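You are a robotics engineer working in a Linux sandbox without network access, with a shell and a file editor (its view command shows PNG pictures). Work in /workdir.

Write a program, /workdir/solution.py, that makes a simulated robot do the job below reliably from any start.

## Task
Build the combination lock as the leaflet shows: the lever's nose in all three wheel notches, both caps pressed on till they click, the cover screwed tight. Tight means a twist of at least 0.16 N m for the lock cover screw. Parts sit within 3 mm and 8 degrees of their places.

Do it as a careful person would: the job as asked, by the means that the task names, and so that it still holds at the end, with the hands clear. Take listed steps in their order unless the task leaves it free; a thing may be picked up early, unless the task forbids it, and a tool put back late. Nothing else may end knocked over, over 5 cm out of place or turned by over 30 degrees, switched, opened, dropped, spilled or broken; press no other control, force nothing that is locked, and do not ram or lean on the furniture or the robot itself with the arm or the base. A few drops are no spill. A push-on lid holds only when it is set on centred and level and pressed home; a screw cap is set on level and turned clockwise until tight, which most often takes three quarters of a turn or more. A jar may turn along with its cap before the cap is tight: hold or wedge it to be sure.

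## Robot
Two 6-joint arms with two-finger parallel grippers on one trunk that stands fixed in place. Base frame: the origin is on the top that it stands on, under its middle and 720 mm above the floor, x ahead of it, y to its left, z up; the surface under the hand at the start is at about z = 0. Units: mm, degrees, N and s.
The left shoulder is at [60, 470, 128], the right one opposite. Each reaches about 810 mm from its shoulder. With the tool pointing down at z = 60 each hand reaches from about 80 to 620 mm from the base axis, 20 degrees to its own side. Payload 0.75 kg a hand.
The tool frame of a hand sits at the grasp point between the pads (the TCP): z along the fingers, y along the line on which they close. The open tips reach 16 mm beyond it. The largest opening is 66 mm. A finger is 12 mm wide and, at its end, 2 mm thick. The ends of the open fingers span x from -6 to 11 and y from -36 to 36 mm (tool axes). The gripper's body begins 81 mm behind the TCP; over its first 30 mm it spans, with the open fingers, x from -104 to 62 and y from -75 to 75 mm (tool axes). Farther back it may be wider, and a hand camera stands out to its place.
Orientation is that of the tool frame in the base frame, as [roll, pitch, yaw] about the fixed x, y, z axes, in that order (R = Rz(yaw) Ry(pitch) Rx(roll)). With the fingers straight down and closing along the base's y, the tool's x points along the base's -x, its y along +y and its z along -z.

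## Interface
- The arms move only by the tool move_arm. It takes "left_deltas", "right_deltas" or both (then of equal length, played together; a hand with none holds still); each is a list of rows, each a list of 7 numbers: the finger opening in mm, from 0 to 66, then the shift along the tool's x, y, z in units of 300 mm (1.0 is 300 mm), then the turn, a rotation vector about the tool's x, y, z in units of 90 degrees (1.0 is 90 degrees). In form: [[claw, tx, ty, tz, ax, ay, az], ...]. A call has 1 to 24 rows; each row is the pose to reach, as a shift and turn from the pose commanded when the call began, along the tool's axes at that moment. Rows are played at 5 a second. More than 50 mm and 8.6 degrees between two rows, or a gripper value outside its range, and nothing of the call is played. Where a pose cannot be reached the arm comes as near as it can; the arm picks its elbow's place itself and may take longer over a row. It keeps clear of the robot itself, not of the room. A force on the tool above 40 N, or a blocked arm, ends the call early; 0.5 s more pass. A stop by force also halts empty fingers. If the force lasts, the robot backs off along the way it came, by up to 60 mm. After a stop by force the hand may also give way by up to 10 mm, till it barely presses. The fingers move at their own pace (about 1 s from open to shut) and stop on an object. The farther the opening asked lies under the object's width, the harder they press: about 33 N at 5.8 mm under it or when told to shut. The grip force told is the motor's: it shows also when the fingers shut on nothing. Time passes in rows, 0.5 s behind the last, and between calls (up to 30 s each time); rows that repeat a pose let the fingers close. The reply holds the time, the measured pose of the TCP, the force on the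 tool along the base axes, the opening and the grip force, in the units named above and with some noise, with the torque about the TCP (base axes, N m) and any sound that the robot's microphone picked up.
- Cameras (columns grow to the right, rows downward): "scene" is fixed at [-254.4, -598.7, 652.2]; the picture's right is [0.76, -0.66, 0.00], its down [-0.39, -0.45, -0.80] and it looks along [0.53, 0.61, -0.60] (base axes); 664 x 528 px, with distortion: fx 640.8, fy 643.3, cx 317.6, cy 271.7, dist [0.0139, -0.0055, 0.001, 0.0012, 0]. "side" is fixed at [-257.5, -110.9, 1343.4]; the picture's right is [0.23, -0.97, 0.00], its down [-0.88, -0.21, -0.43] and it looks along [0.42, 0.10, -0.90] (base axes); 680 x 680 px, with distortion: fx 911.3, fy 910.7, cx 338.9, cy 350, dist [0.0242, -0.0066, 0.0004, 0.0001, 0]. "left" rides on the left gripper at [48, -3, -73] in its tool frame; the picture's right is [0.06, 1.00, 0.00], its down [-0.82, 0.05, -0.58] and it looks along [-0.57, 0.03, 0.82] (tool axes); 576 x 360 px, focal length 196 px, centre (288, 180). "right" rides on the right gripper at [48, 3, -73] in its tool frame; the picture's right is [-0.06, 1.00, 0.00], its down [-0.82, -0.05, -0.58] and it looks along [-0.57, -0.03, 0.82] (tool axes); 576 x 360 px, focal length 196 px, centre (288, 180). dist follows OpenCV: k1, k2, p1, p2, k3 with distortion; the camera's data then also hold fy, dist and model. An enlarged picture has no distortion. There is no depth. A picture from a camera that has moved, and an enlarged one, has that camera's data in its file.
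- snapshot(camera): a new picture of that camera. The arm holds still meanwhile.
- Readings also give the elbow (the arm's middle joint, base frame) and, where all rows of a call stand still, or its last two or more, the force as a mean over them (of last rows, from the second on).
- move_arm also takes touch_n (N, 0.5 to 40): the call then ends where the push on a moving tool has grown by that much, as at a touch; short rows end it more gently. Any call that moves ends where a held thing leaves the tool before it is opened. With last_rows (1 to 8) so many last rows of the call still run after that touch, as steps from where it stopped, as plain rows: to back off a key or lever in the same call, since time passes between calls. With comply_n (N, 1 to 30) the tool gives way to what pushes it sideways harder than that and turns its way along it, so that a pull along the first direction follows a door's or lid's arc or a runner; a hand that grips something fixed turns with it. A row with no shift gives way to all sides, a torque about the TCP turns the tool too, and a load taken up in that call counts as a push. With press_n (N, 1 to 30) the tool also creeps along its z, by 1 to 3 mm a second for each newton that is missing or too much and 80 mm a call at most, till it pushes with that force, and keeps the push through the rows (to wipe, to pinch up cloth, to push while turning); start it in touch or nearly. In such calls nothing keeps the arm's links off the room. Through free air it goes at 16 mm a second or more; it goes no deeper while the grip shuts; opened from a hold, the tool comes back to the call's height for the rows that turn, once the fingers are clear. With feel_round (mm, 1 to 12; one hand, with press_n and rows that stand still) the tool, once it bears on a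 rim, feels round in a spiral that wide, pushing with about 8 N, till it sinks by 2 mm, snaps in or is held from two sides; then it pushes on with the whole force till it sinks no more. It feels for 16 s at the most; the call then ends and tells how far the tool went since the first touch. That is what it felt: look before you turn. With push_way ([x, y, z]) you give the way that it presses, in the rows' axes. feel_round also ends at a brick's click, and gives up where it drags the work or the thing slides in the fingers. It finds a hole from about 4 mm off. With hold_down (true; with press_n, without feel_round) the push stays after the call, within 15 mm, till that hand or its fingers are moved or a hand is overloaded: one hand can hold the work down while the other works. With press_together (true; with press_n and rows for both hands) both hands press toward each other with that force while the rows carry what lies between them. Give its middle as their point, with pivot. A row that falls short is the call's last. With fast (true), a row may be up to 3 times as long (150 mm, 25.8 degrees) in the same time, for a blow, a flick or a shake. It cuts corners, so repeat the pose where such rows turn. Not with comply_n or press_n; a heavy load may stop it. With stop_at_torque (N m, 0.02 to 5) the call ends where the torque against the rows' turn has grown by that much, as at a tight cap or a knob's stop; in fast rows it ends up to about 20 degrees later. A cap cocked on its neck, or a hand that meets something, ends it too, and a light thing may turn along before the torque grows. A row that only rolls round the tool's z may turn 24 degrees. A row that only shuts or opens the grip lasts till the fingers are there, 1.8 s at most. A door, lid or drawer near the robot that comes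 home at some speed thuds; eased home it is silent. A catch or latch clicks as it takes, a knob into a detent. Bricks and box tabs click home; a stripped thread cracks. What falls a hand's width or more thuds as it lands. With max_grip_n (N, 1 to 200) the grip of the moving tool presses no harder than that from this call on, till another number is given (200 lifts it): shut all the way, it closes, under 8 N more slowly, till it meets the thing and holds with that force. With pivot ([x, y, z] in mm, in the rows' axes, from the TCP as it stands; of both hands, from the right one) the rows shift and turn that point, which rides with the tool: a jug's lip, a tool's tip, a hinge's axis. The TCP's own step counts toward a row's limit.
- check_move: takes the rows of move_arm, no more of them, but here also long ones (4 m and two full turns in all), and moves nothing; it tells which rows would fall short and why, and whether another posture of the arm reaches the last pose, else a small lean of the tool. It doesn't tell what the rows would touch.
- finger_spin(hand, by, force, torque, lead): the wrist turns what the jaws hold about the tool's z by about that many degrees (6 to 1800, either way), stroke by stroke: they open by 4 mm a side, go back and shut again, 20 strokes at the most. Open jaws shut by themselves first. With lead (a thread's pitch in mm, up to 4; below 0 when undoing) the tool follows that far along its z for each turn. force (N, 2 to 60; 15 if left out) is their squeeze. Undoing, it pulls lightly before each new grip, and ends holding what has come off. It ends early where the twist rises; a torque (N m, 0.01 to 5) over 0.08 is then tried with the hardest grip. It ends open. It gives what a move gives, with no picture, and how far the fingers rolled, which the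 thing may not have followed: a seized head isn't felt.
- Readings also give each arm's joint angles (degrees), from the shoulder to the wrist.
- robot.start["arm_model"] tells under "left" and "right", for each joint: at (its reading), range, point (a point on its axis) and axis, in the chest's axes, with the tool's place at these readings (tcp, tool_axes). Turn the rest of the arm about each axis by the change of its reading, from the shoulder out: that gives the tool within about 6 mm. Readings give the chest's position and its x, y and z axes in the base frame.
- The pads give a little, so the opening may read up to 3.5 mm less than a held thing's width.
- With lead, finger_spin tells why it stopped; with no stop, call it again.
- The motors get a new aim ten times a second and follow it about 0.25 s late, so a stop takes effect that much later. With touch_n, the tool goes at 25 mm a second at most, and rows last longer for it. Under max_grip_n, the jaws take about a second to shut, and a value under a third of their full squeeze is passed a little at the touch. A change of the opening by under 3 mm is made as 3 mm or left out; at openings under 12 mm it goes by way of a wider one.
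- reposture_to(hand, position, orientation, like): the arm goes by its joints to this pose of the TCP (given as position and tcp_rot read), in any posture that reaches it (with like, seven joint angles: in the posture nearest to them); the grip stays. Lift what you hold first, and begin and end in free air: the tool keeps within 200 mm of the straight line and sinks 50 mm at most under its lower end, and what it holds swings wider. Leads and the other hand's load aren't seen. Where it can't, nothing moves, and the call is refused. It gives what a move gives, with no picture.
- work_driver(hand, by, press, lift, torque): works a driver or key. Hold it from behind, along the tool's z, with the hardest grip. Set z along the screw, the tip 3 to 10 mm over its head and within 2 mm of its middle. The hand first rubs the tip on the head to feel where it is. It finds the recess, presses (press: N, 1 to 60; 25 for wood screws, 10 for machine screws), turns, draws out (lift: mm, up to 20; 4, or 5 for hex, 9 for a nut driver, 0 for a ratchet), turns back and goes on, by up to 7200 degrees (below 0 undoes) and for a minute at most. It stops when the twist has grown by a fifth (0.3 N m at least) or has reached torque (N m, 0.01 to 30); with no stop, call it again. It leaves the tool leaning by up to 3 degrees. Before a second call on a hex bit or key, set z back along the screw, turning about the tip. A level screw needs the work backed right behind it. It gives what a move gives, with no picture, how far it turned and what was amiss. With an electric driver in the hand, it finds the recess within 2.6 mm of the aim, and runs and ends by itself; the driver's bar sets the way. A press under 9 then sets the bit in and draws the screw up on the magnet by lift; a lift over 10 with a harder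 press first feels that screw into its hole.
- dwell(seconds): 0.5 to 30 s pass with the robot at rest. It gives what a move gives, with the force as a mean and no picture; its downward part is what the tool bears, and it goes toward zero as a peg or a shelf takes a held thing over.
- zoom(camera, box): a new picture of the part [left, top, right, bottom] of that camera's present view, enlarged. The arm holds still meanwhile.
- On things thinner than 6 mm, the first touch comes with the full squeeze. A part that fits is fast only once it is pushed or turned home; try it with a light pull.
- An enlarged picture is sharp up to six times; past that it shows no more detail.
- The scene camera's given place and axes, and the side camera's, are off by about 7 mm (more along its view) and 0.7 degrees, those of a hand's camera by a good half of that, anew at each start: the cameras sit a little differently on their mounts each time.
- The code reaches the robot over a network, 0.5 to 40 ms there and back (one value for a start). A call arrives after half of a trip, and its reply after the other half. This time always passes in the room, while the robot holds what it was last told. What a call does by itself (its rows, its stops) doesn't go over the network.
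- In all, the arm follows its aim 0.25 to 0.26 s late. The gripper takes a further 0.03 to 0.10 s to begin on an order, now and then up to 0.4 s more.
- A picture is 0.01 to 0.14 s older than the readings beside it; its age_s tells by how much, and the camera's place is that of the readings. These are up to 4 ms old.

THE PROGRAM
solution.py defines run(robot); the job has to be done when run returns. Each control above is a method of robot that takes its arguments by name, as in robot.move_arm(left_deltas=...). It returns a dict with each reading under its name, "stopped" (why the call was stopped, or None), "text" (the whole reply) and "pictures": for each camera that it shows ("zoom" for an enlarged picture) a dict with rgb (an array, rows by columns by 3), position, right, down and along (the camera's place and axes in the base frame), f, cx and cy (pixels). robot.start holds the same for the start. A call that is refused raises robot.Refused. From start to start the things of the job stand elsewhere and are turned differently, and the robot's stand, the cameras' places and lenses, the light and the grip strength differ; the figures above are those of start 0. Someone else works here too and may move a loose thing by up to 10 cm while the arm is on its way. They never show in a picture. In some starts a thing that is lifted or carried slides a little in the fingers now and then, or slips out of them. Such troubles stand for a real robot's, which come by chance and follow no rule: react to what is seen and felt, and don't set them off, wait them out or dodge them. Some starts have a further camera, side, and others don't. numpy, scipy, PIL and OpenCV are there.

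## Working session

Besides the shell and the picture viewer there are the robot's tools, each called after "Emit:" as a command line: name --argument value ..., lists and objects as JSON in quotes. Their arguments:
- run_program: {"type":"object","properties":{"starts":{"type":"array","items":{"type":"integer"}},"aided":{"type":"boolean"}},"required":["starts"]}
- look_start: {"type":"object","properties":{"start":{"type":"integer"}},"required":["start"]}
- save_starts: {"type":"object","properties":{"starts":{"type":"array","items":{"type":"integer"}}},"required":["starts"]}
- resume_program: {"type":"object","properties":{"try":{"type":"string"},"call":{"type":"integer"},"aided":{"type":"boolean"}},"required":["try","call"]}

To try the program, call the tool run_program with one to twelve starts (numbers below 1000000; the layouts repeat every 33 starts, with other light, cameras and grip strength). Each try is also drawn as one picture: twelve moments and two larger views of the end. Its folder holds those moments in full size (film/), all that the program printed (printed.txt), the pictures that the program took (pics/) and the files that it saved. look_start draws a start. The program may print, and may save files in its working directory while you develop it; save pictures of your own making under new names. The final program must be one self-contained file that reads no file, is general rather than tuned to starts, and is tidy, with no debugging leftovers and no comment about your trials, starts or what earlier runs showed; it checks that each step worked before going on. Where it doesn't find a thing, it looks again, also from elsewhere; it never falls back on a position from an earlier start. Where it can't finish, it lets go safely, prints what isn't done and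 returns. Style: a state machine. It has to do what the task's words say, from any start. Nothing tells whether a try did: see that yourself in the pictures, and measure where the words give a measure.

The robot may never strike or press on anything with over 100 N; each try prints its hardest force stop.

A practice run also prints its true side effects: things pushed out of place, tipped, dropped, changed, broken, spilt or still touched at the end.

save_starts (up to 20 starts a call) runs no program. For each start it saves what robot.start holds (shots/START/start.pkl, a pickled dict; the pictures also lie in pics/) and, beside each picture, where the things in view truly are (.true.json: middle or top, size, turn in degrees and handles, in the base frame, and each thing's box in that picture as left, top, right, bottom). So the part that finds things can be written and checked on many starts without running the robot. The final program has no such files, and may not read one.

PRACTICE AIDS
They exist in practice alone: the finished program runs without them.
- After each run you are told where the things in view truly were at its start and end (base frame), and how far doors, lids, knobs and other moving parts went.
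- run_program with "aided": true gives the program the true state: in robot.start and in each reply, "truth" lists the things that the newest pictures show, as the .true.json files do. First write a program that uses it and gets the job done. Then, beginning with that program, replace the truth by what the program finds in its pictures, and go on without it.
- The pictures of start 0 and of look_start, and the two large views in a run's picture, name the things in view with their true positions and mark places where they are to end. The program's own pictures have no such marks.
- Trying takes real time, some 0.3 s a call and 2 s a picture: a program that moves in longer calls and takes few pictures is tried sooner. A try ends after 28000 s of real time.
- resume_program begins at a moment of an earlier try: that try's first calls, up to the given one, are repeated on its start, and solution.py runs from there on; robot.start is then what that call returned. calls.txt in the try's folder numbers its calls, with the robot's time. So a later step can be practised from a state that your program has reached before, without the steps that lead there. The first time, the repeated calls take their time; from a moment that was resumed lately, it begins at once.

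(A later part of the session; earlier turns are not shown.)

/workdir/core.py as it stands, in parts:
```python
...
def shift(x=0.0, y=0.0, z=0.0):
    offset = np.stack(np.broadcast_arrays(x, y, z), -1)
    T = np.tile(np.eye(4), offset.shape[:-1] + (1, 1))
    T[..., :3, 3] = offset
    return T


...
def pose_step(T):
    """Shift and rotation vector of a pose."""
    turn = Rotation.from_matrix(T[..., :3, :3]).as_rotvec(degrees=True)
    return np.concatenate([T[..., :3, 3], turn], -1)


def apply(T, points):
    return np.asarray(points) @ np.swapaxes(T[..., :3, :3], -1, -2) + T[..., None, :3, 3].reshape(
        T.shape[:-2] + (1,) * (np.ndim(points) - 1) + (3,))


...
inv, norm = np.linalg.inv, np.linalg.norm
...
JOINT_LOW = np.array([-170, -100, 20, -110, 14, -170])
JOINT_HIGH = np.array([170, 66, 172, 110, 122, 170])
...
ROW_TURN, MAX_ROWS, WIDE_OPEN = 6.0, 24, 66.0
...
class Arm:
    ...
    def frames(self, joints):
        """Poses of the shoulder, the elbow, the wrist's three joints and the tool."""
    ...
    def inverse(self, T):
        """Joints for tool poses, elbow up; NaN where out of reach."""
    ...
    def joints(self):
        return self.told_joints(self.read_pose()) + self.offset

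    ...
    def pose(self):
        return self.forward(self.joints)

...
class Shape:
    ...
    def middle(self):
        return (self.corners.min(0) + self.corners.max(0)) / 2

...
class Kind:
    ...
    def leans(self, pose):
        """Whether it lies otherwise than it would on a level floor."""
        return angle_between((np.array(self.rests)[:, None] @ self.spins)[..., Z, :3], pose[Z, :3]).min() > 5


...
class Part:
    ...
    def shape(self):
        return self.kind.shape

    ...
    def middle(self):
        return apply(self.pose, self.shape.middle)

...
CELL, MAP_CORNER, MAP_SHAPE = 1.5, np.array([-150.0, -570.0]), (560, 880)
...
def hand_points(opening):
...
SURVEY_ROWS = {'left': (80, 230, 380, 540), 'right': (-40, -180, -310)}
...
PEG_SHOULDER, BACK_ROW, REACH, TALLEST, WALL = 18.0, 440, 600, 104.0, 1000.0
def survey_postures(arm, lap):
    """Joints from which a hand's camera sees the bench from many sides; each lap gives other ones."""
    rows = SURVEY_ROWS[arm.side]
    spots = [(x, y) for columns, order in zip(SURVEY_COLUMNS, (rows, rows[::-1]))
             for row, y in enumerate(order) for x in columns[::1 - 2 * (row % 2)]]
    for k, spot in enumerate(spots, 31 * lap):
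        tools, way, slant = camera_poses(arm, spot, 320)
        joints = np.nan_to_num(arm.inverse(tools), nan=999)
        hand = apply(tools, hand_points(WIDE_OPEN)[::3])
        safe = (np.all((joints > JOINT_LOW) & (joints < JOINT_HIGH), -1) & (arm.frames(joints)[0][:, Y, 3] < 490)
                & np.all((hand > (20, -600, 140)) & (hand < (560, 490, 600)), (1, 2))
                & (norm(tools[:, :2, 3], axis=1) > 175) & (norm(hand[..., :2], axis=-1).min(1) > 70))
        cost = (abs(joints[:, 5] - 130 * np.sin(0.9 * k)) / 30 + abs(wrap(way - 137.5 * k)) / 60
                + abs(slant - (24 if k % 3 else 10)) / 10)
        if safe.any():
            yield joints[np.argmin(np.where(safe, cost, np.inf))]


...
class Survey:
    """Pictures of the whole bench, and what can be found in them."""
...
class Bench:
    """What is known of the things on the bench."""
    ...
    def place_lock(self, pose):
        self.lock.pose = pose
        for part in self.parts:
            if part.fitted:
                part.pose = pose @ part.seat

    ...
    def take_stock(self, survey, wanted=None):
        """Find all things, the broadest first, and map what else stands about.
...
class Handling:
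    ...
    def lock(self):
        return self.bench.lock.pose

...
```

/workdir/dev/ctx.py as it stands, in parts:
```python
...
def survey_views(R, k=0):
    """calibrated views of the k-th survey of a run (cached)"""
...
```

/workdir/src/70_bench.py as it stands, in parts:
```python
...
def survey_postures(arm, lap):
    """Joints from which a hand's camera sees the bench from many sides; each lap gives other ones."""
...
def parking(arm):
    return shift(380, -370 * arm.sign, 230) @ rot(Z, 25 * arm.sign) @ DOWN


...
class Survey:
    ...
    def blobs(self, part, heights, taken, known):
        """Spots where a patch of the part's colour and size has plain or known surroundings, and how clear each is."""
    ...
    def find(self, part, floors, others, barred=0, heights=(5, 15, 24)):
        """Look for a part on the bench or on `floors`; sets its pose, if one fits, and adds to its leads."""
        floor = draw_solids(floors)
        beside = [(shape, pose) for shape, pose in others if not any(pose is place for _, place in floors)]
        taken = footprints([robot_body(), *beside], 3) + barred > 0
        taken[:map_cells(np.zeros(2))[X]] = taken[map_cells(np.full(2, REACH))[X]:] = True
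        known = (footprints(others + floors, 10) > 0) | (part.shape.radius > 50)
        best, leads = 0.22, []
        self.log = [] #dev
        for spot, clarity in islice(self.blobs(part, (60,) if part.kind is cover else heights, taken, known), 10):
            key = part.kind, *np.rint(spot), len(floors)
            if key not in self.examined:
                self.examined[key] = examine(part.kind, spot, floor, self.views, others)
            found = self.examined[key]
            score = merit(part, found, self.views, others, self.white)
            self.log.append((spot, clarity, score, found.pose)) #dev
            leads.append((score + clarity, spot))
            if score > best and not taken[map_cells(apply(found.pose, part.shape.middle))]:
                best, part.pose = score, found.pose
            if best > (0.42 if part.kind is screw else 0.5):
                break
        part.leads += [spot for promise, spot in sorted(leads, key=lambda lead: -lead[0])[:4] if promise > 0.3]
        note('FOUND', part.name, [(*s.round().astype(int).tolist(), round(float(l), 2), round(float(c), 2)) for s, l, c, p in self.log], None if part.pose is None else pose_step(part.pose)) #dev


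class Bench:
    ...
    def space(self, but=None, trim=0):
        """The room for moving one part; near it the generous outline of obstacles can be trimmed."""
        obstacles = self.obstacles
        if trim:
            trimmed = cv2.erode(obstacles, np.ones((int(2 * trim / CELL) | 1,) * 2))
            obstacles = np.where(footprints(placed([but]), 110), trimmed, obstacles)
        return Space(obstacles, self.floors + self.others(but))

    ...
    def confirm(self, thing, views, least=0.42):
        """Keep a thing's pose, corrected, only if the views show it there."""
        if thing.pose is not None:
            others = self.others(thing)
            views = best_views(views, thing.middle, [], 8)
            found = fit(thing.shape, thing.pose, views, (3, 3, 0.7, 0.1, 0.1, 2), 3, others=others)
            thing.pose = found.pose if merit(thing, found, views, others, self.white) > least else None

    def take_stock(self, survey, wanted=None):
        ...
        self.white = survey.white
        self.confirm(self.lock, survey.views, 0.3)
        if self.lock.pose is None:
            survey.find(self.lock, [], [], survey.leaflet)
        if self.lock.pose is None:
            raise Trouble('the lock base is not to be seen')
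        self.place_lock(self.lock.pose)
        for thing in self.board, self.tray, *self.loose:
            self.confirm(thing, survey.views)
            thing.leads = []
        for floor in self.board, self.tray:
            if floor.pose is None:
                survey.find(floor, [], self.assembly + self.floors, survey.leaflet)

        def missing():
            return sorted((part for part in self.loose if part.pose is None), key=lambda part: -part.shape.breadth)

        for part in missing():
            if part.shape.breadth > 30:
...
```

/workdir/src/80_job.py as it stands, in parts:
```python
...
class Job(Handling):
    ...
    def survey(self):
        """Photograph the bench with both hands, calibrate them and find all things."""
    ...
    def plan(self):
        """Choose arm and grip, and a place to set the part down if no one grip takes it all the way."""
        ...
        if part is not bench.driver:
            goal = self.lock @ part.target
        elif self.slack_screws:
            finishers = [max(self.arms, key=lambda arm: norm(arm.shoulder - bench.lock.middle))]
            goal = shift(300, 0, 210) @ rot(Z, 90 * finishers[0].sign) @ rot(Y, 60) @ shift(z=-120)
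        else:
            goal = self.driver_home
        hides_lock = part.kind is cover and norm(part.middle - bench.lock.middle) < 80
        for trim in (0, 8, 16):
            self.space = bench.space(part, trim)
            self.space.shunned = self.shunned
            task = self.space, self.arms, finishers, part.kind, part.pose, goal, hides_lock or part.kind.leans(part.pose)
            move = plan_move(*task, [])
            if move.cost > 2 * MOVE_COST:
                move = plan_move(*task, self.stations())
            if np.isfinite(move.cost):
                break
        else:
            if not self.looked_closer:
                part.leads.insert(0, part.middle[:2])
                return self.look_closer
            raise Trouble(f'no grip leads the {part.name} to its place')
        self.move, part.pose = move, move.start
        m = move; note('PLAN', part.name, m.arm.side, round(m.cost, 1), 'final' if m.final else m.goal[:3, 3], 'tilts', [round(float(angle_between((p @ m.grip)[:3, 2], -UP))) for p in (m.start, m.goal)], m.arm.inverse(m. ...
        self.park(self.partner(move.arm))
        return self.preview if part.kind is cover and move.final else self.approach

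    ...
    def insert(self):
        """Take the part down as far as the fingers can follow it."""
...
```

```bash
cd /workdir; cat src/50_parts.py; cat src/40_shape.py | sed -n 95,240p
```

```text
# ---------------------------------------------------------------- the lock and its parts
# The lock's frame stands on the bench under the main post, its x axis towards the bolt's end.

PILLARS, THIN_PIN, BOLT_PIN, LEVER_PIN = ((76, -31), (-34, 32)), (36, 31), (72, 0), (46.5, 0)


def base_shape():
    shape = Shape(2.5).box((-73, 117), (-60, 60), (0, 22.6), 1.8).box((-43.6, 87), (-42.1, 42.1), (22, 28), 0.7)
    shape.lathe((11, 29), (11, 34)).lathe((6, 34), (6, 74.8), (4.5, 76.3))
    shape.lathe((3, 29), (3, 54.3), (2, 55.3), at=THIN_PIN).lathe((3.5, 29), (3.5, 40.2), (2.5, 41.2), at=BOLT_PIN)
    for place in PILLARS:
        shape.lathe((6.9, 29), (6.9, 81.8), at=place).ring(3, 81.8, place)
    return shape.box((58, 84), (12.5, 17.5), (29, 34.8), 1).box((58, 84), (-17.5, -12.5), (29, 34.8), 1)


def notched(shape):
    return shape.lines((26.6, 4.5, 5), (19, 4.5, 5), (19, -4.5, 5), (26.6, -4.5, 5))


def cap_shape(radius, bore):
    return Shape(0.8).lathe((radius, 0), (radius, 10.6), (radius - 1.2, 12.3)).ring(radius, 7.6).ring(bore, 0)


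def bolt_shape():
    shape = Shape(1.5).box((-15.5, 28.5), (-12, 12), (0, 17.5), 1).box((-36.3, -15), (-12, 12), (0, 4.5), 1)
    return shape.lathe((3.5, 4.5), (3.5, 35.3), (2.5, 36.3), at=(-25.5, 0)).ring(4.8, 17.5)


def lever_shape():
    shape = Shape(1.0).box((-8.9, 8.9), (-8.9, 8.9), (0, 23), 1).box((8, 26), (-3, 3), (0, 23), 1)
    return shape.ring(4.2, 23).ring(4.2, 0)


def cover_shape():
    shape = Shape(3.0).box((-69, 69), (-46, 46), (0, 62), 2).lathe((14.1, 62), (14.1, 78)).ring(3.5, 78)
    for x, y in PILLARS:
        shape.ring(3.4, 62, (x - 22, y))
    return shape


def driver_shape():
    """The screwdriver, standing on its tip."""
    shape = Shape(2.0).lathe((0.8, 0), (2.3, 5), (2.3, 99.5), smooth=True).ring(2.3, 12.7).ring(2.3, 99.5)
    shape.lathe((8.5, 99.5), (12.7, 102.5), (13.7, 107.5), (12.6, 118.5), (12.9, 124.3), smooth=True).ring(12.9, 124.3)
    handle = (12.9, 124.3), (16, 142.5), (16.4, 162.5), (16.9, 185.2), (16.3, 192.5), (14.7, 198.7), (4, 202.2)
    return shape.lathe(*handle, smooth=True).ring(16.9, 185.2)


BASE, BOLT, LEVER, COVER, DRIVER = base_shape(), bolt_shape(), lever_shape(), cover_shape(), driver_shape()
WHEEL = notched(Shape(1.5).lathe((27, 0), (27, 5), gap=9.6).ring(14.2, 5).ring(6.45, 5))
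NOTCH = notched(Shape(0.7))
NOTCH.solids = WHEEL.solids
TRAY = Shape(6.0).box((-113.6, 113.6), (-85, 85), (0, 9.6))
BOARD = Shape(5.0).box((-82, 82), (-90, 90), (0, 9.8)).box((45, 71), (-90, 0), (9.8, 16), 1)
BOARD.lathe((2.5, 9.8), (2.5, 18), at=(57.3, 60))
PEG = Shape(5.0).lathe((10, 0), (10, 18)).lathe((5, 18), (5, 25))
NEIGHBOURS = Shape(200.0).box((490, 1200), (-70, 600), (0, 125))     # the next kit, some of it grey like the bench
LEAFLET = Shape(200.0)
for slab in range(10):
    LEAFLET.box((16 * slab - 8, 300), (-232, 232), (0, 26 * (slab + 1)))
POST_CAP, LEVER_CAP = cap_shape(10.5, 6.5), cap_shape(8.0, 4.0)
SPACER = Shape(1.0).lathe((12.4, 0), (12.4, 4)).ring(7.0, 4)
DISC = Shape(1.2).lathe((17.6, 0), (17.6, 5.5), (17, 6)).ring(6.6, 6)
SPRING = Shape(0.8).lathe((6.05, 0), (6.05, 16)).ring(3.6, 16).ring(3.6, 0)
PLUNGER = Shape(0.8).lathe((6.8, 0), (6.8, 18.7), (4, 21.8)).ring(6.8, 11.2).ring(3.5, 0)
SCREW = Shape(0.6).lathe((2, -12), (3, -10.5), (3, 0)).lathe((5.5, 0), (5.5, 3), (4.3, 4.1))


def grips(point, width, depths, turns=(0, 180), tilts=range(-180, 180, 5), across=(PAD_MIDDLE,), skews=(0,)):
    """Tool poses that pinch a part at `point`, the tips `depths` beyond it; with their widths and costs."""
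    turn, tilt, skew, depth, x = grid(turns, tilts, skews, depths, across)
    poses = shift(*point) @ rot(Z, turn) @ rot(Y, tilt) @ DOWN @ rot(Z, skew) @ shift(-x, 0, depth - FINGER_TIP)
    costs = 0.25 * (max(depths) - depth) + 0.1 * abs(x - PAD_MIDDLE) + 2 * (skew != 0)
    return poses, np.full(len(poses), width), costs


def end_grips(point, length, tilts):
    """Grips from the top to the bottom of a part, for moving it while it lies on its side."""
    poses, widths, costs = grips((0, 0, 0), length, (3,), tilts=tilts)
    return shift(*point) @ rot(X, 90) @ poses, widths, costs + 2


def round_grips(shape, height, depths):
    return [grips((0, 0, height), shape.breadth, depths, (0,)), end_grips(shape.middle, 2 * shape.middle[Z], (0,))]


class Kind:
    """A kind of part: its shape, the turns that leave it the same, how it can lie and be held."""

    def __init__(self, shape, holds=(), rests=(0,), round_=True, reversible=False, topples=()):
        self.shape, self.round = shape, round_
        self.topples = [self.grounded(rot(Y, turn)) for turn in topples]    # let go like this, it falls on its side
        if holds:
            self.grips, self.widths, self.costs = (np.concatenate(column) for column in zip(*holds))
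        self.spins = rot(Z, np.arange(0.0, 360, 15 if round_ else 360))
        if reversible:
            self.spins = np.vstack([self.spins, shape.flip @ self.spins])
        self.rests = [self.grounded(turn if np.ndim(turn) else rot(Y, turn)) for turn in rests]

    def grounded(self, turn):
        """The pose with this turn whose middle is over the origin and that touches the plane z = 0."""
        centred = shift(*-apply(turn, self.shape.middle)) @ turn
        return shift(z=-apply(centred, self.shape.corners)[:, Z].min()) @ centred

    def attitudes(self, step, more=()):
        """Its rests, turned about the vertical in steps."""
        return [rot(Z, turn) @ rest for rest in (*self.rests, *more)
                for turn in np.arange(0, 360, 360 if self.round and abs(rest[Z, Z]) > 0.999 else step)]

    def leans(self, pose):
        """Whether it lies otherwise than it would on a level floor."""
        return angle_between((np.array(self.rests)[:, None] @ self.spins)[..., Z, :3], pose[Z, :3]).min() > 5


RIM_TURNS = [turn for turn in range(0, 360, 10) if 25 < (turn + 90) % 180 < 155]
wheel = Kind(WHEEL, [grips((0, 0, 2.5), 54, (7.5, 4.5, 1.9), RIM_TURNS, (-20, -10, 0, 10, 20))], round_=False)
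spacer = Kind(SPACER, [grips((0, 0, 2), 24.8, (7, 4, 1.5), (0,), (-20, -10, 0, 10, 20))], reversible=True)
disc = Kind(DISC, [grips((0, 0, 3), 35.2, (7.5, 4.5, 2.4), (0,), (-20, -10, 0, 10, 20))])
post_cap = Kind(POST_CAP, round_grips(POST_CAP, 6.5, (4.5, 2.5)), (0, 90, 180))
lever_cap = Kind(LEVER_CAP, round_grips(LEVER_CAP, 6.5, (4.5, 2.5)), (0, 90, 180))
spring = Kind(SPRING, round_grips(SPRING, 9, (6.5, 4, 2)), (0, 90), reversible=True)
plunger = Kind(PLUNGER, round_grips(PLUNGER, 11, (7, 4, 2)), (0, 90, 180))
screw = Kind(SCREW, [grips((0, 0, 1.5), 11, (3.5, 2.5), (0,), across=(2, PAD_MIDDLE, 5.5)),
                     grips((0, 0, 1), 11.5, (3, 2), (0,), (*range(-106, -40, 15), *range(46, 110, 15)), skews=(-25, 25)),
                     grips((0, 0, -4), 15.5, (2.4, 1.6), (0,), (-76, 76), (0.5, PAD_MIDDLE, 7.2), (-65, 65, 90)),
                     grips((0, 0, -6), 6, (1.5,), (0,), (-150, -135, 135, 150, 180))], (76, 180), topples=(105, 118))
bolt = Kind(BOLT, [*(grips((x, 0, 12), 24, (4,)) for x in (0, 10, 16, 22)),
                   grips((-0.2, 0, 13), 57.5, (3,), (90, 270), range(-130, 131, 5)),
                   end_grips((10, 0, 8.75), 17.5, range(0, 360, 15))],
            (0, rot(X, 90), rot(X, -90), 90, 199), round_=False)
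lever = Kind(LEVER, [grips((0, 0, 13), 17.8, (7, 3)), grips((8.5, 0, 11.5), 35, (3,), (90, 270)),
                     end_grips((0, 0, 11.5), 23, range(0, 360, 15))],
             (0, rot(X, 90), -90), round_=False, reversible=True)
cover = Kind(COVER, [grips((0, 0, 70), 28.2, (6,), range(0, 360, 15), (-10, 0, 10))], round_=False)
driver = Kind(DRIVER, [grips((0, 0, 112), 27, (9, 6), (0,), (-116, -104, 104, 116))], (87,))
AXIAL_GRIP, HANDLE_WIDTH = shift(z=141) @ DOWN @ shift(x=-1), 32.0
base, tray, board = (Kind(shape, round_=False) for shape in (BASE, TRAY, BOARD))

# Colours as logarithms of red over green, blue over green and green, all relative to the bench top.
BRASS, STEEL, COPPER, BRONZE = (0.29, -0.8, 0.4), (0.08, -0.02, 1.0), (0.69, -0.57, -0.2), (0.24, -0.42, -0.25)
RED, BLUE, LIME, GREEN = (1.1, -0.15, -0.4), (-0.35, 0.54, 0.05), (-0.52, -0.54, 0.2), (-0.2, -0.26, -0.04)
BLACK, WOOD = (0.07, 0.02, -0.64), (0.34, -0.4, 0.2)


@dataclass(eq=False)
class Part:
    name: str
    kind: Kind
    colour: tuple
    seat: np.ndarray = None     # its place in the lock's frame
    mouth: float = 0.0          # the height at which it first meets what it goes onto
    drop: float = 0.0           # how far above the seat it may be let go
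    pose: np.ndarray = None
    leads: list = field(default_factory=list)   # spots where it may lie
    fitted: bool = False

    @property
    def shape(self):
        return self.kind.shape

    @property
    def middle(self):
        return apply(self.pose, self.shape.middle)

    @property
    def target(self):
        return shift(z=self.drop) @ self.seat

    @property
    def entry(self):
        return self.mouth - self.seat[Z, 3]


def leaflet():
    """The parts in the order in which they go in."""
    parts = []
    for level, (metal, colour) in enumerate((('brass', BRASS), ('steel', STEEL), ('copper', COPPER))):
        parts += [Part(f'{metal} wheel', wheel, colour, shift(z=34 + 9 * level), 76.3, 3),
                  Part(f'spacer {level + 1}', spacer, LIME, shift(z=39 + 9 * level), 76.3, 8)]
    return parts + [
        Part('drive disc', disc, BLACK, shift(z=61), 76.3, 3),
        Part('post cap', post_cap, RED, shift(z=68.5), 76.3),
        Part('bolt', bolt, STEEL, shift(*BOLT_PIN, 30), 41.2),
        Part('lever', lever, BRASS, shift(*LEVER_PIN, 35) @ rot(Z, 180), 65.5),
        Part('lever cap', lever_cap, BLUE, shift(*LEVER_PIN, 57.7), 65.5),
        Part('spring', spring, STEEL, shift(*THIN_PIN, 29), 55.3, 10),
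        Part('plunger', plunger, BRASS, shift(*THIN_PIN, 45), 55.3),
        Part('cover', cover, GREEN, shift(22, 0, 23), 82),
        *[Part(f'screw {k + 1}', screw, STEEL, shift(*place, 85), 97, 6) for k, place in enumerate(PILLARS)]]



    def hides(self, points, eye, margin):
        """Which points the solids, grown by `margin`, hide from `eye`."""
        hidden = np.zeros(len(points), bool)
        for faces in self.faces:
            start = faces[:, :3] @ points.T + faces[:, 3:] - margin
            rise = faces[:, :3] @ eye[:, None] + faces[:, 3:] - margin - start
            cross = -start / np.where(rise == 0, 1e-9, rise)
            enter = np.where(rise < 0, cross, 0).max(0)
            hidden |= np.maximum(enter, 0) < np.where(rise >= 0, cross, 1).min(0)
        return hidden


FINGER_SECTIONS = np.array([  # z, x from, x to, inner face, outer face
    [15.8, -1.1, 8.8, -0.3, 1.1], [-25, -16.5, 16.5, 4.0, 19.5], [-52, -27, 27, 7.0, 27], [-72, -27, 27, 7.0, 27]])
FINGER_TIP, PAD_MIDDLE = 15.8, 3.5
HOUSING = [((-22, 22), (-73, 73), (-102, -72)), ((-118, -56), (-32, 32), (-142, -89)),
           ((38, 63), (-22, 22), (-96, -70)), ((-56, 40), (-38, 38), (-215, -80))]


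def finger_corners(width, side):
    return np.array([[[x, side * (width / 2 + y), z] for x, y in ((x0, y0), (x1, y0), (x1, y1), (x0, y1))]
                     for z, x0, x1, y0, y1 in FINGER_SECTIONS])


@lru_cache(maxsize=None)
def finger_shape(width):
    shape = Shape(1.5)
    for side in (-1, 1):
        sections = finger_corners(width, side)
        shape.solids += [np.vstack(sections[:2]), np.vstack(sections[1:])]
        shape.lines(*sections[0], sections[0, 0])
        for tip, knuckle in zip(*sections[:2]):
            shape.lines(tip, knuckle)
    return shape


def seen_edges(shape, pose, view, others=()):
    """The edge samples of a placed shape that a view shows: points, pixels, normals and pixels per mm."""
    eye = apply(inv(pose), view.eye)
    points, tangents = shape.outline(eye)
    keep = view.inside(view.project(apply(pose, points))[0], 4)
    keep[keep] = ~shape.hides(points[keep], eye, -0.08)
    points, tangents = apply(pose, points[keep]), tangents[keep] @ pose[:3, :3].T
    keep = np.ones(len(points), bool)
    for other, place in [*others, view.fingers]:
        if other is not shape:
            keep[keep] = ~other.hides(apply(inv(place), points[keep]), apply(inv(place), view.eye), 0.4)
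    pixels, depth = view.project(points[keep])
    along = view.project(points[keep] + 0.1 * tangents[keep])[0] - pixels
    return points[keep], pixels, unit(along)[:, ::-1] * [1, -1], view.focal / depth


@lru_cache(maxsize=12)
def log_picture(view, level):
    if level:
        return cv2.pyrDown(log_picture(view, level - 1))
    return cv2.GaussianBlur(np.log(view.rgb.astype(np.float32) + 15), (0, 0), 0.8)


def sample(image, pixels):
    flat = pixels.reshape(len(pixels), -1, 2).astype(np.float32)
    values = cv2.remap(image, flat, None, cv2.INTER_LINEAR, borderMode=cv2.BORDER_REPLICATE)
    return values.reshape(pixels.shape[:-1] + image.shape[2:])


def edge_strength(across, along):
    """0 to 1, from the changes of log colour across and along an expected edge."""
    contrast = np.maximum(np.sqrt(np.maximum((across ** 2).sum(-1) - 3 * (along ** 2).sum(-1), 0)) - 0.015, 0)
    return contrast / (contrast + 0.1)


def find_edges(view, pixels, normals, reach):
    """Offsets along the normals to edges within about `reach` pixels, and how strong these are."""
    level = int(np.clip(np.ceil(np.log2(np.median(reach) / 3.2)), 0, 4))
    taps = np.arange(-10, 11)
    tangents = normals[:, ::-1] * [-1, 1]
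    spots = (pixels[:, None, None] / 2 ** level + taps[:, None, None] * normals[:, None, None]
             + np.array([-1, 0, 1])[:, None] * tangents[:, None, None])
    strip = sample(log_picture(view, level), spots)
    strength = edge_strength((strip[:, 2:] - strip[:, :-2]).mean(2), strip[:, 1:-1, 2] - strip[:, 1:-1, 0])
    before, peak, after = strength[:, :-2], strength[:, 1:-1], strength[:, 2:]
    offset = (taps[2:-2] + (before - after) / np.minimum(2 * (before + after - 2 * peak), -1e-6)) * 2 ** level
    weight = np.where((peak > before) & (peak >= after), peak * np.exp(-0.5 * (offset / reach[:, None]) ** 2), 0)
    return (weight ** 2 * offset).sum(1) / ((weight ** 2).sum(1) + 1e-9), weight.max(1)


@dataclass
class Fit:
    pose: np.ndarray
    score: float = 0.0
    seen: int = 0


def fit(shape, pose, views, spread, reach, axes=np.eye(4), others=(), slack=0.3):
    """Fit a shape's pose to the edges in some views.

    `spread` is how far each shift and turn along `axes` may go, `reach` how far off the edges may be
    at first, and `slack` how far the views may disagree. The score is the share of edges found.
    """
    frame = make_pose(apply(pose, shape.middle), axes[:3, :3])
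    state = np.zeros(6 + 2 * len(views))
    stiffness = 1 / np.r_[spread, np.full(2 * len(views), slack if len(views) > 1 else 1e-3)] ** 2
    for blur in np.geomspace(reach, 0.3, 4 + int(2 * np.log2(max(reach / 0.3, 1)))).tolist() + [0.3]:
        placed = frame @ small_pose(state[:6]) @ inv(frame) @ pose
        normal, pull, found = np.diag(stiffness), -stiffness * state, []
        for i, view in enumerate(views):
            points, pixels, normals, scale = seen_edges(shape, placed, view, others)
            if len(points) < 6:
                continue
            drift = slice(6 + 2 * i, 8 + 2 * i)
            width = np.hypot(blur * scale, 0.8)
            offset, strength = find_edges(view, pixels + scale[:, None] * state[drift], normals, width)
            lean = ((pixels - view.centre) * normals).sum(1) / view.focal
            push = np.c_[normals, -lean] @ view.pose[:3, :3].T @ frame[:3, :3]
            slopes = np.zeros((len(points), len(state)))
            slopes[:, :3], slopes[:, drift] = push, normals
            slopes[:, 3:6] = np.radians(np.cross(apply(inv(frame), points) - state[:3], push))
            weight = strength * (scale / width) ** 2 * min(1.0, 60 / len(points))
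            normal += slopes.T @ (weight[:, None] * slopes)
            pull += slopes.T @ (weight * offset / scale)
            found.append(strength)
        state += np.linalg.solve(normal, pull)
    found = np.concatenate(found + [np.zeros(1)])
    return Fit(frame @ small_pose(state[:6]) @ inv(frame) @ pose, float(found.mean()), len(found) - 1)


def centre_on_fingers(arm, views):
    """Correct the place of a hand camera by where it sees its own fingertips."""
    own = [view for view in views if view.arm is arm]
    fits = [fit(*view.fingers, [view], [2] * 3 + [0.01] * 3, 2.0) for view in own]
    error = np.median([apply(inv(view.tool), found.pose[:3, 3]) for view, found in zip(own, fits)], 0)
    arm.mount = shift(*-error) @ arm.mount
    for view in own:
        view.update()


def calibrate(arms, views):
    """Find the joint offsets and camera mounts; gives the median error in pixels."""
    tracks = feature_tracks(views)
    adjust_bundle(arms, views, tracks, np.geomspace(40, 0.6, 13).tolist() + [0.6] * 3, [2, 2] + [0.01] * 4, 6.0)
    for arm in arms:
        centre_on_fingers(arm, views)
    return adjust_bundle(arms, views, tracks, [1.5, 1] + [0.6] * 6, [2, 2, 1.2, 0.25, 0.25, 0.01], 0.1)
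```

```bash
cd /workdir; cat src/20_arm.py; cat /tmp/d3.py; cat dev/h.py
```

```text
# ---------------------------------------------------------------- arms

UPPER_ARM, FOREARM, HAND_LENGTH, ELBOW_CRANK = 305.9, 300.0, 199.74, 11.22
JOINT_LOW = np.array([-170, -100, 20, -110, 14, -170])
JOINT_HIGH = np.array([170, 66, 172, 110, 122, 170])
DEAD_BAND = np.array([0.3, 0.5, 0.5, 0.2, 0.2, 0.35])
RUN_UP = np.array([0.6, 0, 0, 1.0, 0, 1.0])
GIVE, LINK_WEIGHTS = 0.19e-3, np.array([5.6, 3.7, 6.3])    # degrees per N mm; N at elbow, wrist and tool
ROW_TURN, MAX_ROWS, WIDE_OPEN = 6.0, 24, 66.0


class Link:
    """The robot's controls, with the newest readings kept."""

    def __init__(self, robot):
        self.robot, self.reading, self.clicks = robot, robot.start, 0

    def call(self, control, **arguments):
        try:
            reply = getattr(self.robot, control)(**arguments)
        except self.robot.Refused as refusal:
            raise Trouble(f'{control} was refused: {refusal}') from refusal
        if 'left_position' in reply:
            self.reading = reply
            self.clicks += any(line.startswith('heard') and ('snap' in line or 'click' in line)
                               for line in reply['text'].splitlines())
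        return reply


class Arm:
    """One arm. Poses and joints are true ones, that is readings corrected by the calibration."""

    def __init__(self, link, side):
        self.link, self.side = link, side
        self.sign = -1 if side == 'left' else 1
        self.shoulder = np.array([60.0, -470.0 * self.sign, 128.0])
        self.stand = shift(*self.shoulder)      # where the shoulder truly is
        self.offset = np.zeros(6)
        self.trim = np.zeros(6)
        self.opening = WIDE_OPEN
        self.command = self.told_joints(self.read_pose())
        self.aim = self.command.copy()
        self.in_step = False
        picture = link.reading['pictures'][side]
        self.lens = np.array([picture['cx'], picture['cy'], picture['f']], float)
        self.frame = np.array(np.shape(picture['rgb'])[1::-1])
        self.told_mount = inv(self.read_pose()) @ told_camera(picture)
        self.mount = self.told_mount.copy()

    def frames(self, joints):
        """Poses of the shoulder, the elbow, the wrist's three joints and the tool."""
        q = np.moveaxis(np.asarray(joints, float), -1, 0)
        waist = self.stand @ rot(Z, self.sign * q[0])
        elbow = waist @ rot(Y, q[1] + ELBOW_CRANK) @ shift(z=UPPER_ARM)
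        wrist = elbow @ rot(Y, q[2] - 90 - ELBOW_CRANK) @ shift(x=FOREARM)
        hand = wrist @ rot(X, self.sign * q[3]) @ rot(Y, q[4]) @ rot(X, self.sign * q[5])
        return elbow, wrist, hand @ rot(Y, 90) @ shift(z=HAND_LENGTH)

    def forward(self, joints):
        return self.frames(joints)[-1]

    def inverse(self, T):
        """Joints for tool poses, elbow up; NaN where out of reach."""
        T = inv(self.stand) @ T
        wrist = T[..., :3, 3] - HAND_LENGTH * T[..., :3, Z]
        out, high = norm(wrist[..., :2], axis=-1), wrist[..., Z]
        span = np.hypot(out, high)
        cosine = (UPPER_ARM ** 2 + span ** 2 - FOREARM ** 2) / (2 * UPPER_ARM * span)
        lean = np.arctan2(out, high) - np.arccos(np.where(abs(cosine) < 1, cosine, np.nan))
        pitch = np.degrees(np.arctan2(UPPER_ARM * np.cos(lean) - high, out - UPPER_ARM * np.sin(lean)))
        W = rot(Y, -pitch) @ rot(Z, -heading(wrist)) @ T @ rot(Y, -90)
        second = np.degrees(lean) - ELBOW_CRANK
        return np.stack([self.sign * heading(wrist), second, pitch + 90 - second,
                         self.sign * np.degrees(np.arctan2(W[..., 1, 0], -W[..., 2, 0])),
                         np.degrees(np.arccos(np.clip(W[..., 0, 0], -1, 1))),
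                         self.sign * np.degrees(np.arctan2(W[..., 0, 1], W[..., 0, 2]))], -1)

    def read(self, name):
        return self.link.reading[f'{self.side}_{name}']

    def read_pose(self):
        turn = Rotation.from_euler('xyz', self.read('tcp_rot'), degrees=True)
        return make_pose(self.read('position'), turn.as_matrix())

    def told_joints(self, T):
        """The joint readings that go with a tool pose as the robot tells it."""
        return self.inverse(self.stand @ shift(*-self.shoulder) @ T)

    @property
    def joints(self):
        return self.told_joints(self.read_pose()) + self.offset

    @property
    def pose(self):
        return self.forward(self.joints)

    def command_for(self, joints, push=0.0):
        """The command under which the soft arm hangs at these joints and pushes straight down."""
        frames = self.frames(joints + np.vstack([np.zeros(6), 0.1 * np.eye(6)]))
        energy = sum(weight * frame[:, Z, 3] for weight, frame in zip(LINK_WEIGHTS - (0, 0, push), frames))
        return joints - self.offset + self.trim + GIVE * (energy[1:] - energy[0]) / np.radians(0.1)

    def send(self, commands, **options):
        """Play joint commands as rows; tells whether all of them were played."""
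        for first in range(0, len(commands), MAX_ROWS):
            chunk = np.array(commands[first:first + MAX_ROWS])
            steps = pose_step(inv(self.forward(self.command)) @ self.forward(chunk))
            rows = [[float(self.opening), *map(float, step / ([300] * 3 + [90] * 3))] for step in steps]
            reply = self.link.call('move_arm', **{f'{self.side}_deltas': rows}, **options)
            self.command = chunk[-1]
            if reply['stopped'] or 'out of reach' in reply['text']:
                self.lose_step()
                return False
        return True

    def lose_step(self):
        """After a stop the robot holds the arm where it is; count further rows from there."""
        self.aim = self.joints
        self.command, self.in_step = self.command_for(self.aim), False

    def regain_step(self):
        """In free air, give the arm an absolute command so that relative rows add up again."""
        self.aim, self.trim = self.joints, np.zeros(6)
        self.command = self.command_for(self.aim)
        T = shift(*self.shoulder) @ inv(self.stand) @ self.forward(self.command)
        angles = Rotation.from_matrix(T[:3, :3]).as_euler('xyz', degrees=True)
        self.link.call('reposture_to', hand=self.side, position=T[:3, 3].tolist(),
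                       orientation=angles.tolist(), like=np.insert(self.command, 2, 0).tolist())
        self.in_step = True

    def between(self, path, speed):
        """Joints along a path of waypoints, at most `speed` mm or a row's turn apart."""
        fine = np.vstack([np.linspace(a, b, 8, endpoint=False) for a, b in zip(path, path[1:])] + [path[-1]])
        poses = self.forward(fine)
        steps = pose_step(inv(poses[:-1]) @ poses[1:])
        effort = np.maximum(norm(steps[:, :3], axis=1) / speed, norm(steps[:, 3:], axis=1) / ROW_TURN)
        clock = np.r_[0, np.cumsum(effort + 1e-9)]
        ticks = np.linspace(0, clock[-1], int(np.ceil(clock[-1])) + 1)[1:]
        return np.array([np.interp(ticks, clock, joint) for joint in fine.T]).T

    def follow(self, *legs, push=0.0):
        """Play legs of (waypoints, speed), leading each moving joint by its friction."""
        commands, drive = [], np.zeros(6)
        for waypoints, speed in legs:
            if np.isnan(waypoints).any():
                raise Trouble('a pose is out of reach')
            for aim in self.between(np.vstack([self.aim, waypoints]), speed):
                drive, self.aim = np.clip(drive + (aim - self.aim) / 0.1, -1, 1), aim
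                commands.append(self.command_for(aim, push) + DEAD_BAND * drive)
        return self.send(commands + commands[-1:])

    def straight(self, start, end):
        """Waypoints on the line between two poses."""
        step = pose_step(inv(start) @ end)
        count = int(norm(step[:3]) / 12) + 1
        return self.inverse(np.array([start @ small_pose(step * k / count) for k in range(1, count + 1)]))

    def go(self, T, speed, push=0.0):
        return self.follow((self.straight(self.forward(self.aim), T), speed), push=push)

    def come_down(self, T, clear=0.0, speed=5.0):
        """Come down onto a pose, each joint from the same side every time and in line from `clear` above it."""
        above, in_line = shift(z=clear + 14) @ T, shift(z=clear) @ T
        approach = self.straight(self.forward(self.aim), above)
        run_up = approach[-1:] - RUN_UP
        descent = np.vstack([self.straight(above, in_line), self.straight(in_line, T)])
        return self.follow((approach, 18), (run_up, 18), (descent, speed))

    def learn_trim(self, gain):
        self.trim -= np.clip(gain * (self.joints - self.aim), -1, 1)

    def land(self, T, tolerance, clear=0.0, tries=4):
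        """Come down onto a pose in free air, again and again until it is met."""
        for attempt in range(tries):
            if not self.come_down(T, clear):
                raise Trouble('the arm met something on its way down')
            error = self.pose[:3, 3] - T[:3, 3]
            note('  land', error, (self.joints - self.aim)) #dev
            self.learn_trim(0.5 if attempt else 0.8)
            if norm(error * (1, 1, 0.7)) < tolerance:
                break
        return error

    def roll(self, degrees):
        """Turn the last joint alone."""
        steps = np.outer(np.linspace(0, degrees, int(abs(degrees) / 20) + 2)[1:], np.eye(6)[5])
        self.aim = self.aim + steps[-1]
        return self.send(self.command + steps)

    def grip(self, opening):
        """Work the fingers on the spot; gives the opening they reach."""
        self.opening = float(np.clip(opening, 0, WIDE_OPEN))
        self.send([self.command] * 2)
        return self.read('grip_width')


def told_camera(picture):
    return make_pose(picture['position'], np.array([picture['right'], picture['down'], picture['along']]).T)


import sys; sys.path.insert(0,'/workdir')
from dev.ctx import *
R = Run('031_start28')
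job, views = survey_views(R)
S = Survey(views); B = job.bench
p = np.array([456,156,8.])
for q in B.loose:
    if q.pose is not None: print(q.name, q.middle.round())
sp = B.parts[11]
for q in B.parts[-2:]+[sp]: q.pose=None
others=B.others()
vs = best_views(views,p,others,12); print(len(vs))
f = examine(spring, p[:2], draw_solids(B.floors), views, others); print(f.score, pose_step(f.pose), merit(sp, f, views, others, S.white))
taken = footprints([robot_body(), *others], 3) + B.obstacles > 0
known = footprints(others + B.floors, 10) > 0
print([(s.round().tolist(), round(float(c),2)) for s,c in S.blobs(sp,(5,15,24),taken,known)])
i,j = map_cells(p)
for h in (5,15): print(S.tints(h)[i-6:i+7, j, :].round(2).tolist())
import os, io, traceback, gzip, resource
REAL_LIMIT, TROUBLE_LIMIT = 4500, 4
_fit = fit; _ov = [0]; _T0 = time.time(); _OFF = [0]; QUIET = [False]
def _name(shape): return next((k for k, v in globals().items() if v is shape and k.isupper()), '?')
def fit(shape, pose, views, spread, reach, axes=np.eye(4), others=(), slack=0.3):
    f = _fit(shape, pose, views, spread, reach, axes, others, slack)
    if 0 < len(views) <= 2 and _name(shape) != '?' and sys._getframe(1).f_code.co_name != 'refine':
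        fr = make_pose(apply(pose, shape.middle), axes[:3, :3]); _ov[0] += 1
        note('  fit', _ov[0], _name(shape), pose_step(inv(fr) @ f.pose @ inv(pose) @ fr), 'score %.2f n %d' % (f.score, f.seen))
        v = views[0]; im = np.clip(v.rgb[..., ::-1] * min(2., 110 / np.median(v.rgb)), 0, 255).astype('uint8').copy()
        P, px, n, sc = seen_edges(shape, f.pose, v, others)
        for p in px: cv2.circle(im, tuple((p * 16).astype(int)), 10, (0, 255, 0), -1, cv2.LINE_AA, 4)
        cv2.putText(im, f'{_ov[0]} {_name(shape)} {f.score:.2f}', (4, 18), 0, .6, (0, 255, 255), 2); cv2.imwrite(f'ov{_ov[0]:03d}.jpg', im, [cv2.IMWRITE_JPEG_QUALITY, 80])
    return f
class _P(pickle.Pickler):
    def persistent_id(s, o):
        if isinstance(o, (Kind, Shape)) or (isinstance(o, type) and o.__name__ in ('Job', 'Bench', 'Part', 'Move', 'Arm', 'Link')):
            return next(k for k, v in globals().items() if v is o)
        if isinstance(o, (Logged, Space)): return 'None'
class _U(pickle.Unpickler):
    def persistent_load(s, k): return globals().get(k)
def checkpoint(job, state):
    n = len(LOG) - 1 + _OFF[0]
    note('==', state.__name__, job.part.name if job.part else '', 'call', n, 't', job.link.reading.get('t'), 'real %.0f cpu %.0f' % (time.time() - _T0, time.process_time()))
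    if state.__name__ in ('plan', 'enter', 'inspect', 'run_down', 'hand_over', 'aim_driver', 'hand_back', 'clear', 'put_back'):
        keep = job.link.reading; job.link.reading = _strip(keep)
        with gzip.open(f'state_{n}.pkl', 'wb', 1) as f: _P(f).dump((job, state.__name__, n))
        job.link.reading = keep
    if state.__name__ == 'plan': save_log()
    if state.__name__ in ('survey', 'choose'): note('RSS', resource.getrusage(resource.RUSAGE_SELF).ru_maxrss // 1024)
    late = time.time() - _T0 > REAL_LIMIT and state.__name__ in ('choose', 'survey', 'plan')
    if os.path.exists('/workdir/STOP') or late or (len(job.troubles) >= TROUBLE_LIMIT and state.__name__ == 'survey'):
        note('WATCHDOG'); save_log(); return True
def note_trouble(state, trouble):
    note('TROUBLE', state.__name__, repr(trouble))
    if not isinstance(trouble, Trouble): note(traceback.format_exc())
def load_job(path):
    with gzip.open('/workdir/runs/' + path) as f: return _U(f).load()
def run(robot):
    try:
        if RESUME:
            job, name, n = load_job(RESUME); _OFF[0] = n; job.link.robot = Logged(robot)
            if 'left_position' in robot.start: job.link.reading = robot.start
            job.space = job.bench.space(job.part); job.run(getattr(job, FIRST or name))
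        else:
            job = Job(Logged(robot)); job.run(job.survey)
    finally:
        save_log()
import sys
RESUME = FIRST = None
```

```bash
cd /workdir; cp -r src /tmp/src_031; cat > /tmp/e1.py <<'EOF'
import sys; sys.path.insert(0,'/workdir')
from dev.ed import sub
sub('src/80_job.py',
("""        for trim in (0, 8, 16):
            self.space = bench.space(part, trim)
            self.space.shunned = self.shunned
            task = self.space, self.arms, finishers, part.kind, part.pose, goal, hides_lock or part.kind.leans(part.pose)
""",
"""        awkward = hides_lock or part.kind.leans(part.pose)
        for trim, lift in ((0, 0), (8, 0.8), (16, 1.6)):    # a flat part may seem to lie a little below its floor
            self.space = bench.space(part, trim)
            self.space.shunned = self.shunned
            task = self.space, self.arms, finishers, part.kind, shift(z=lift) @ part.pose, goal, awkward
"""),
("        self.move, part.pose = move, move.start\n", "        self.move, part.pose = move, shift(z=-lift) @ move.start\n"))
sub('src/70_bench.py',
("""        for spot, clarity in islice(self.blobs(part, (60,) if part.kind is cover else heights, taken, known), 10):
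""",
"""        blobs = self.blobs(part, (60,) if part.kind is cover else heights, taken, known)
        for rank, (spot, clarity) in enumerate(islice(blobs, 30 if part.shape.radius < 20 else 10)):
"""),
("            if best > (0.42 if part.kind is screw else 0.5):\n", "            if best > (0.42 if part.kind is screw else 0.5) - 0.12 * (rank > 8):\n"),
("""            self.confirm(thing, survey.views)
            thing.leads = []
""", """            self.confirm(thing, survey.views, 0.5 if thing.shape.radius < 20 else 0.42)
            thing.leads = []
"""))
EOF
python3 /tmp/e1.py; python3 build.py dev/log.py dev/h.py
cat > /tmp/d4.py <<'EOF'
import sys; sys.path.insert(0,'/workdir')
from dev.ctx import *
R = Run('031_start26')
job = R.job(484); print(job.part.name, pose_step(job.part.pose).round(2))
job.park = lambda arm: None
job.looked_closer=True
print(job.plan().__name__, job.move.arm.side, job.move.cost, job.move.final, pose_step(job.part.pose).round(2), (job.part.pose@job.move.grip)[:3,3])
# elbow swing between survey postures
for lap in range(6):
  for arm in job.arms:
    P = [arm.inverse(parking(arm))] + list(survey_postures(arm, lap)) + [arm.inverse(parking(arm))]
    worst = []
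    for a, b in zip(P, P[1:]):
        q = np.linspace(a, b, 15); el, wr, T = arm.frames(q); H = apply(T, hand_points(WIDE_OPEN)[::3])
        worst.append((el[:,1,3].max(), wr[:,1,3].max(), H[...,1].max(), -H[...,2].min(), H[...,0].max(), -norm(H[...,:2],axis=-1).min()))
    print(lap, arm.side, len(P), np.max(worst,0).round())
EOF
./py -W ignore /tmp/d4.py
```

```text
2326 lines
steel wheel [148.8   31.35  -0.29   0.04   0.08  60.69]
approach left 7.006007541402477 True [148.8   31.35  -0.29   0.04   0.08  60.69] [147.11  28.3   16.11]
0 left 26 [ 491.  414.  513. -170.  565.  -92.]
0 right 20 [-256.   30.   85. -165.  591.  -74.]
1 left 26 [ 507.  444.  488. -166.  561. -109.]
1 right 20 [-211.   65.  129. -182.  560.  -71.]
2 left 26 [ 492.  403.  513. -167.  559.  -91.]
2 right 20 [-281.  -29.   65. -162.  577.  -90.]
3 left 26 [ 500.  438.  521. -169.  557. -105.]
3 right 20 [-266.    0.  101. -153.  558.  -63.]
4 left 26 [ 488.  433.  488. -170.  555.  -74.]
4 right 20 [-255.   19.  112. -178.  581.  -95.]
5 left 26 [ 490.  419.  514. -166.  560. -169.]
5 right 20 [-249.   12.  115. -184.  541.  -99.]
```

```bash
cd /workdir; cat > /tmp/d5.py <<'EOF'
import sys; sys.path.insert(0,'/workdir')
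from dev.ctx import *
for d in sorted(glob.glob('runs/0[23][0189]_start*')):
    try:
        R = Run(os.path.basename(d)); job = R.job(R.states[0])
    except Exception as e: continue
    o = job.bench.obstacles; j = (o[200] >= WALL).argmax()
    print(os.path.basename(d), round(MAP_CORNER[1] + CELL*j), end='; ')
EOF
./py -W ignore /tmp/d5.py; grep -h "leant" runs/*/notes.txt | cut -c1-200 | sort | uniq -c | head
```

```text
028_start1 550; 028_start16 -570; 028_start19 554; 028_start20 550; 028_start22 552; 028_start3 554; 028_start8 552; 028_start9 550; 029_start10 548; 029_start11 554; 029_start16 -570; 029_start19 555; 029_start3 552; 029_start4 544; 029_start5 546; 029_start6 549; 029_start7 651; 029_start9 549; 030_start5 548; 031_start23 652; 031_start24 549; 031_start25 554; 031_start26 652; 031_start27 552; 031_start28 550; 031_start29 600; 031_start30 604; 031_start31 598; 031_start32 548;       1 [543]   >> move_arm the left upper arm leant on something, up to 23 N | stops so far: 1 | stopped in row 6 (left hand): the arm was blocked; the commanded pose is now the measured one
```

```bash
cd /workdir; cat > /tmp/e2.py <<'EOF'
import sys; sys.path.insert(0,'/workdir')
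from dev.ed import sub
sub('src/70_bench.py',
("""    rows = SURVEY_ROWS[arm.side]
""", """    rows, last = SURVEY_ROWS[arm.side], arm.inverse(parking(arm))
"""),
("""        safe = (np.all((joints > JOINT_LOW) & (joints < JOINT_HIGH), -1) & (arm.frames(joints)[0][:, Y, 3] < 490)
""", """        elbow_swing = arm.frames(np.linspace(last, joints, 9))[0][..., Y, 3].max(0)
        safe = (np.all((joints > JOINT_LOW) & (joints < JOINT_HIGH), -1) & (elbow_swing < 492)
"""),
("""            yield joints[np.argmin(np.where(safe, cost, np.inf))]
""", """            last = joints[np.argmin(np.where(safe, cost, np.inf))]
            yield last
"""))
EOF
python3 /tmp/e2.py; python3 build.py dev/log.py dev/h.py; sed -i 's/range(6)/range(13)/' /tmp/d4.py;  ./py -W ignore /tmp/d4.py | grep left
cat > /tmp/d6.py <<'EOF'
import sys; sys.path.insert(0,'/workdir')
from dev.ctx import *
import core
R = Run('031_start28')
job, views = survey_views(R)
core.note = lambda *a: print(*[np.round(x,1) if isinstance(x,np.ndarray) else x for x in a]) if a[0]=='FOUND' and ('spring' in a[1] or 'screw ' in a[1]) else None
t=time.time()
B = Bench(); B.take_stock(Survey(views)); print(time.time()-t)
for q in B.loose: print(q.name, None if q.pose is None else q.middle.round(), end='; ')
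pickle.dump([(q.name, q.pose) for q in B.loose], open('/tmp/b28.pkl','wb'))
job.bench = B
for q in B.parts[:11]: q.fitted=True
B.place_lock(B.lock.pose)
job.part = B.parts[11]; job.park = lambda arm: None; job.looked_closer=True; job.shunned=[]
core.note = lambda *a: print(*[np.round(x,1) if isinstance(x,np.ndarray) else x for x in a])
print(job.plan().__name__)
EOF
./py -W ignore /tmp/d6.py
```

```text
2328 lines
approach left 7.006007541402477 True [148.8   31.35  -0.29   0.04   0.08  60.69] [147.11  28.3   16.11]
0 left 26 [ 491.  414.  513. -170.  565.  -92.]
1 left 26 [ 492.  444.  488. -166.  561. -109.]
2 left 26 [ 492.  403.  513. -167.  559.  -91.]
3 left 26 [ 492.  423.  521. -169.  557. -128.]
4 left 26 [ 491.  433.  488. -170.  555.  -74.]
5 left 26 [ 490.  419.  514. -166.  560. -169.]
6 left 26 [ 491.  436.  488. -164.  574.  -81.]
7 left 26 [ 488.  424.  511. -170.  583. -105.]
8 left 26 [ 488.  428.  486. -170.  543. -102.]
9 left 26 [ 490.  415.  513. -168.  582.  -97.]
10 left 26 [ 491.  428.  528. -170.  561.  -79.]
11 left 26 [ 488.  380.  488. -170.  541. -110.]
12 left 26 [ 488.  432.  514. -164.  559. -114.]
FOUND spring [(199, -242, 0.25, 0.24), (396, -310, 0.15, 0.24), (528, -359, 0.14, 0.0), (332, -269, 0.13, 0.17), (351, -190, 0.13, 0.12), (282, -259, 0.12, 0.0), (377, -180, 0.11, 0.07), (212, -88, 0.1, 0.03), (453, 160, 0.1, 0.72)] [454.1 157.9  -0.1   0.    0.   -0. ]
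FOUND screw 1 [(199, -242, 0.28, 0.42), (396, -310, 0.18, 0.38), (527, -358, 0.16, 0.0), (524, -352, 0.13, 0.0), (348, -187, 0.13, 0.11), (282, -259, 0.12, 0.0), (212, -88, 0.11, 0.02), (377, -179, 0.11, 0.07), (332, -269, 0.11, 0.0), (224, -269, 0.1, 0.0)] [ 199.3 -240.6    5.   -82.7   39.8  105.8]
FOUND screw 2 [(396, -310, 0.18, 0.38), (527, -358, 0.16, 0.0), (524, -352, 0.13, 0.0), (348, -187, 0.13, 0.11), (282, -259, 0.12, 0.0), (212, -88, 0.11, 0.02), (377, -179, 0.11, 0.07), (332, -269, 0.11, 0.0), (223, -269, 0.1, 0.04), (374, -93, 0.1, 0.2)] [ 396.4 -310.     4.9   57.7   59.6  -73.9]
43.286598682403564
screwdriver [ 465. -174.   12.]; brass wheel [368. 352.  20.]; spacer 1 [464. 265.  20.]; steel wheel [299. 249.  20.]; spacer 2 [454. 322.  20.]; copper wheel [284. 338.  20.]; spacer 3 [444. 379.  20.]; drive disc [383. 264.  21.]; post cap [ 165. -170.    7.]; bolt [ 77. -69.  19.]; lever [93. 20. 12.]; lever cap [169.  19.   7.]; spring [454. 158.   8.]; plunger [431. -41.  11.]; cover [419.  66.  40.]; screw 1 [ 202. -244.    4.]; screw 2 [ 396. -306.    4.]; PLAN spring left 4.3 final tilts [10, 10] [ 34.  34.  82.  11.  62. 104.] [57. 39. 65.  7. 84. 41.] pt [ 1.9  0.  18.2]
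approach
```

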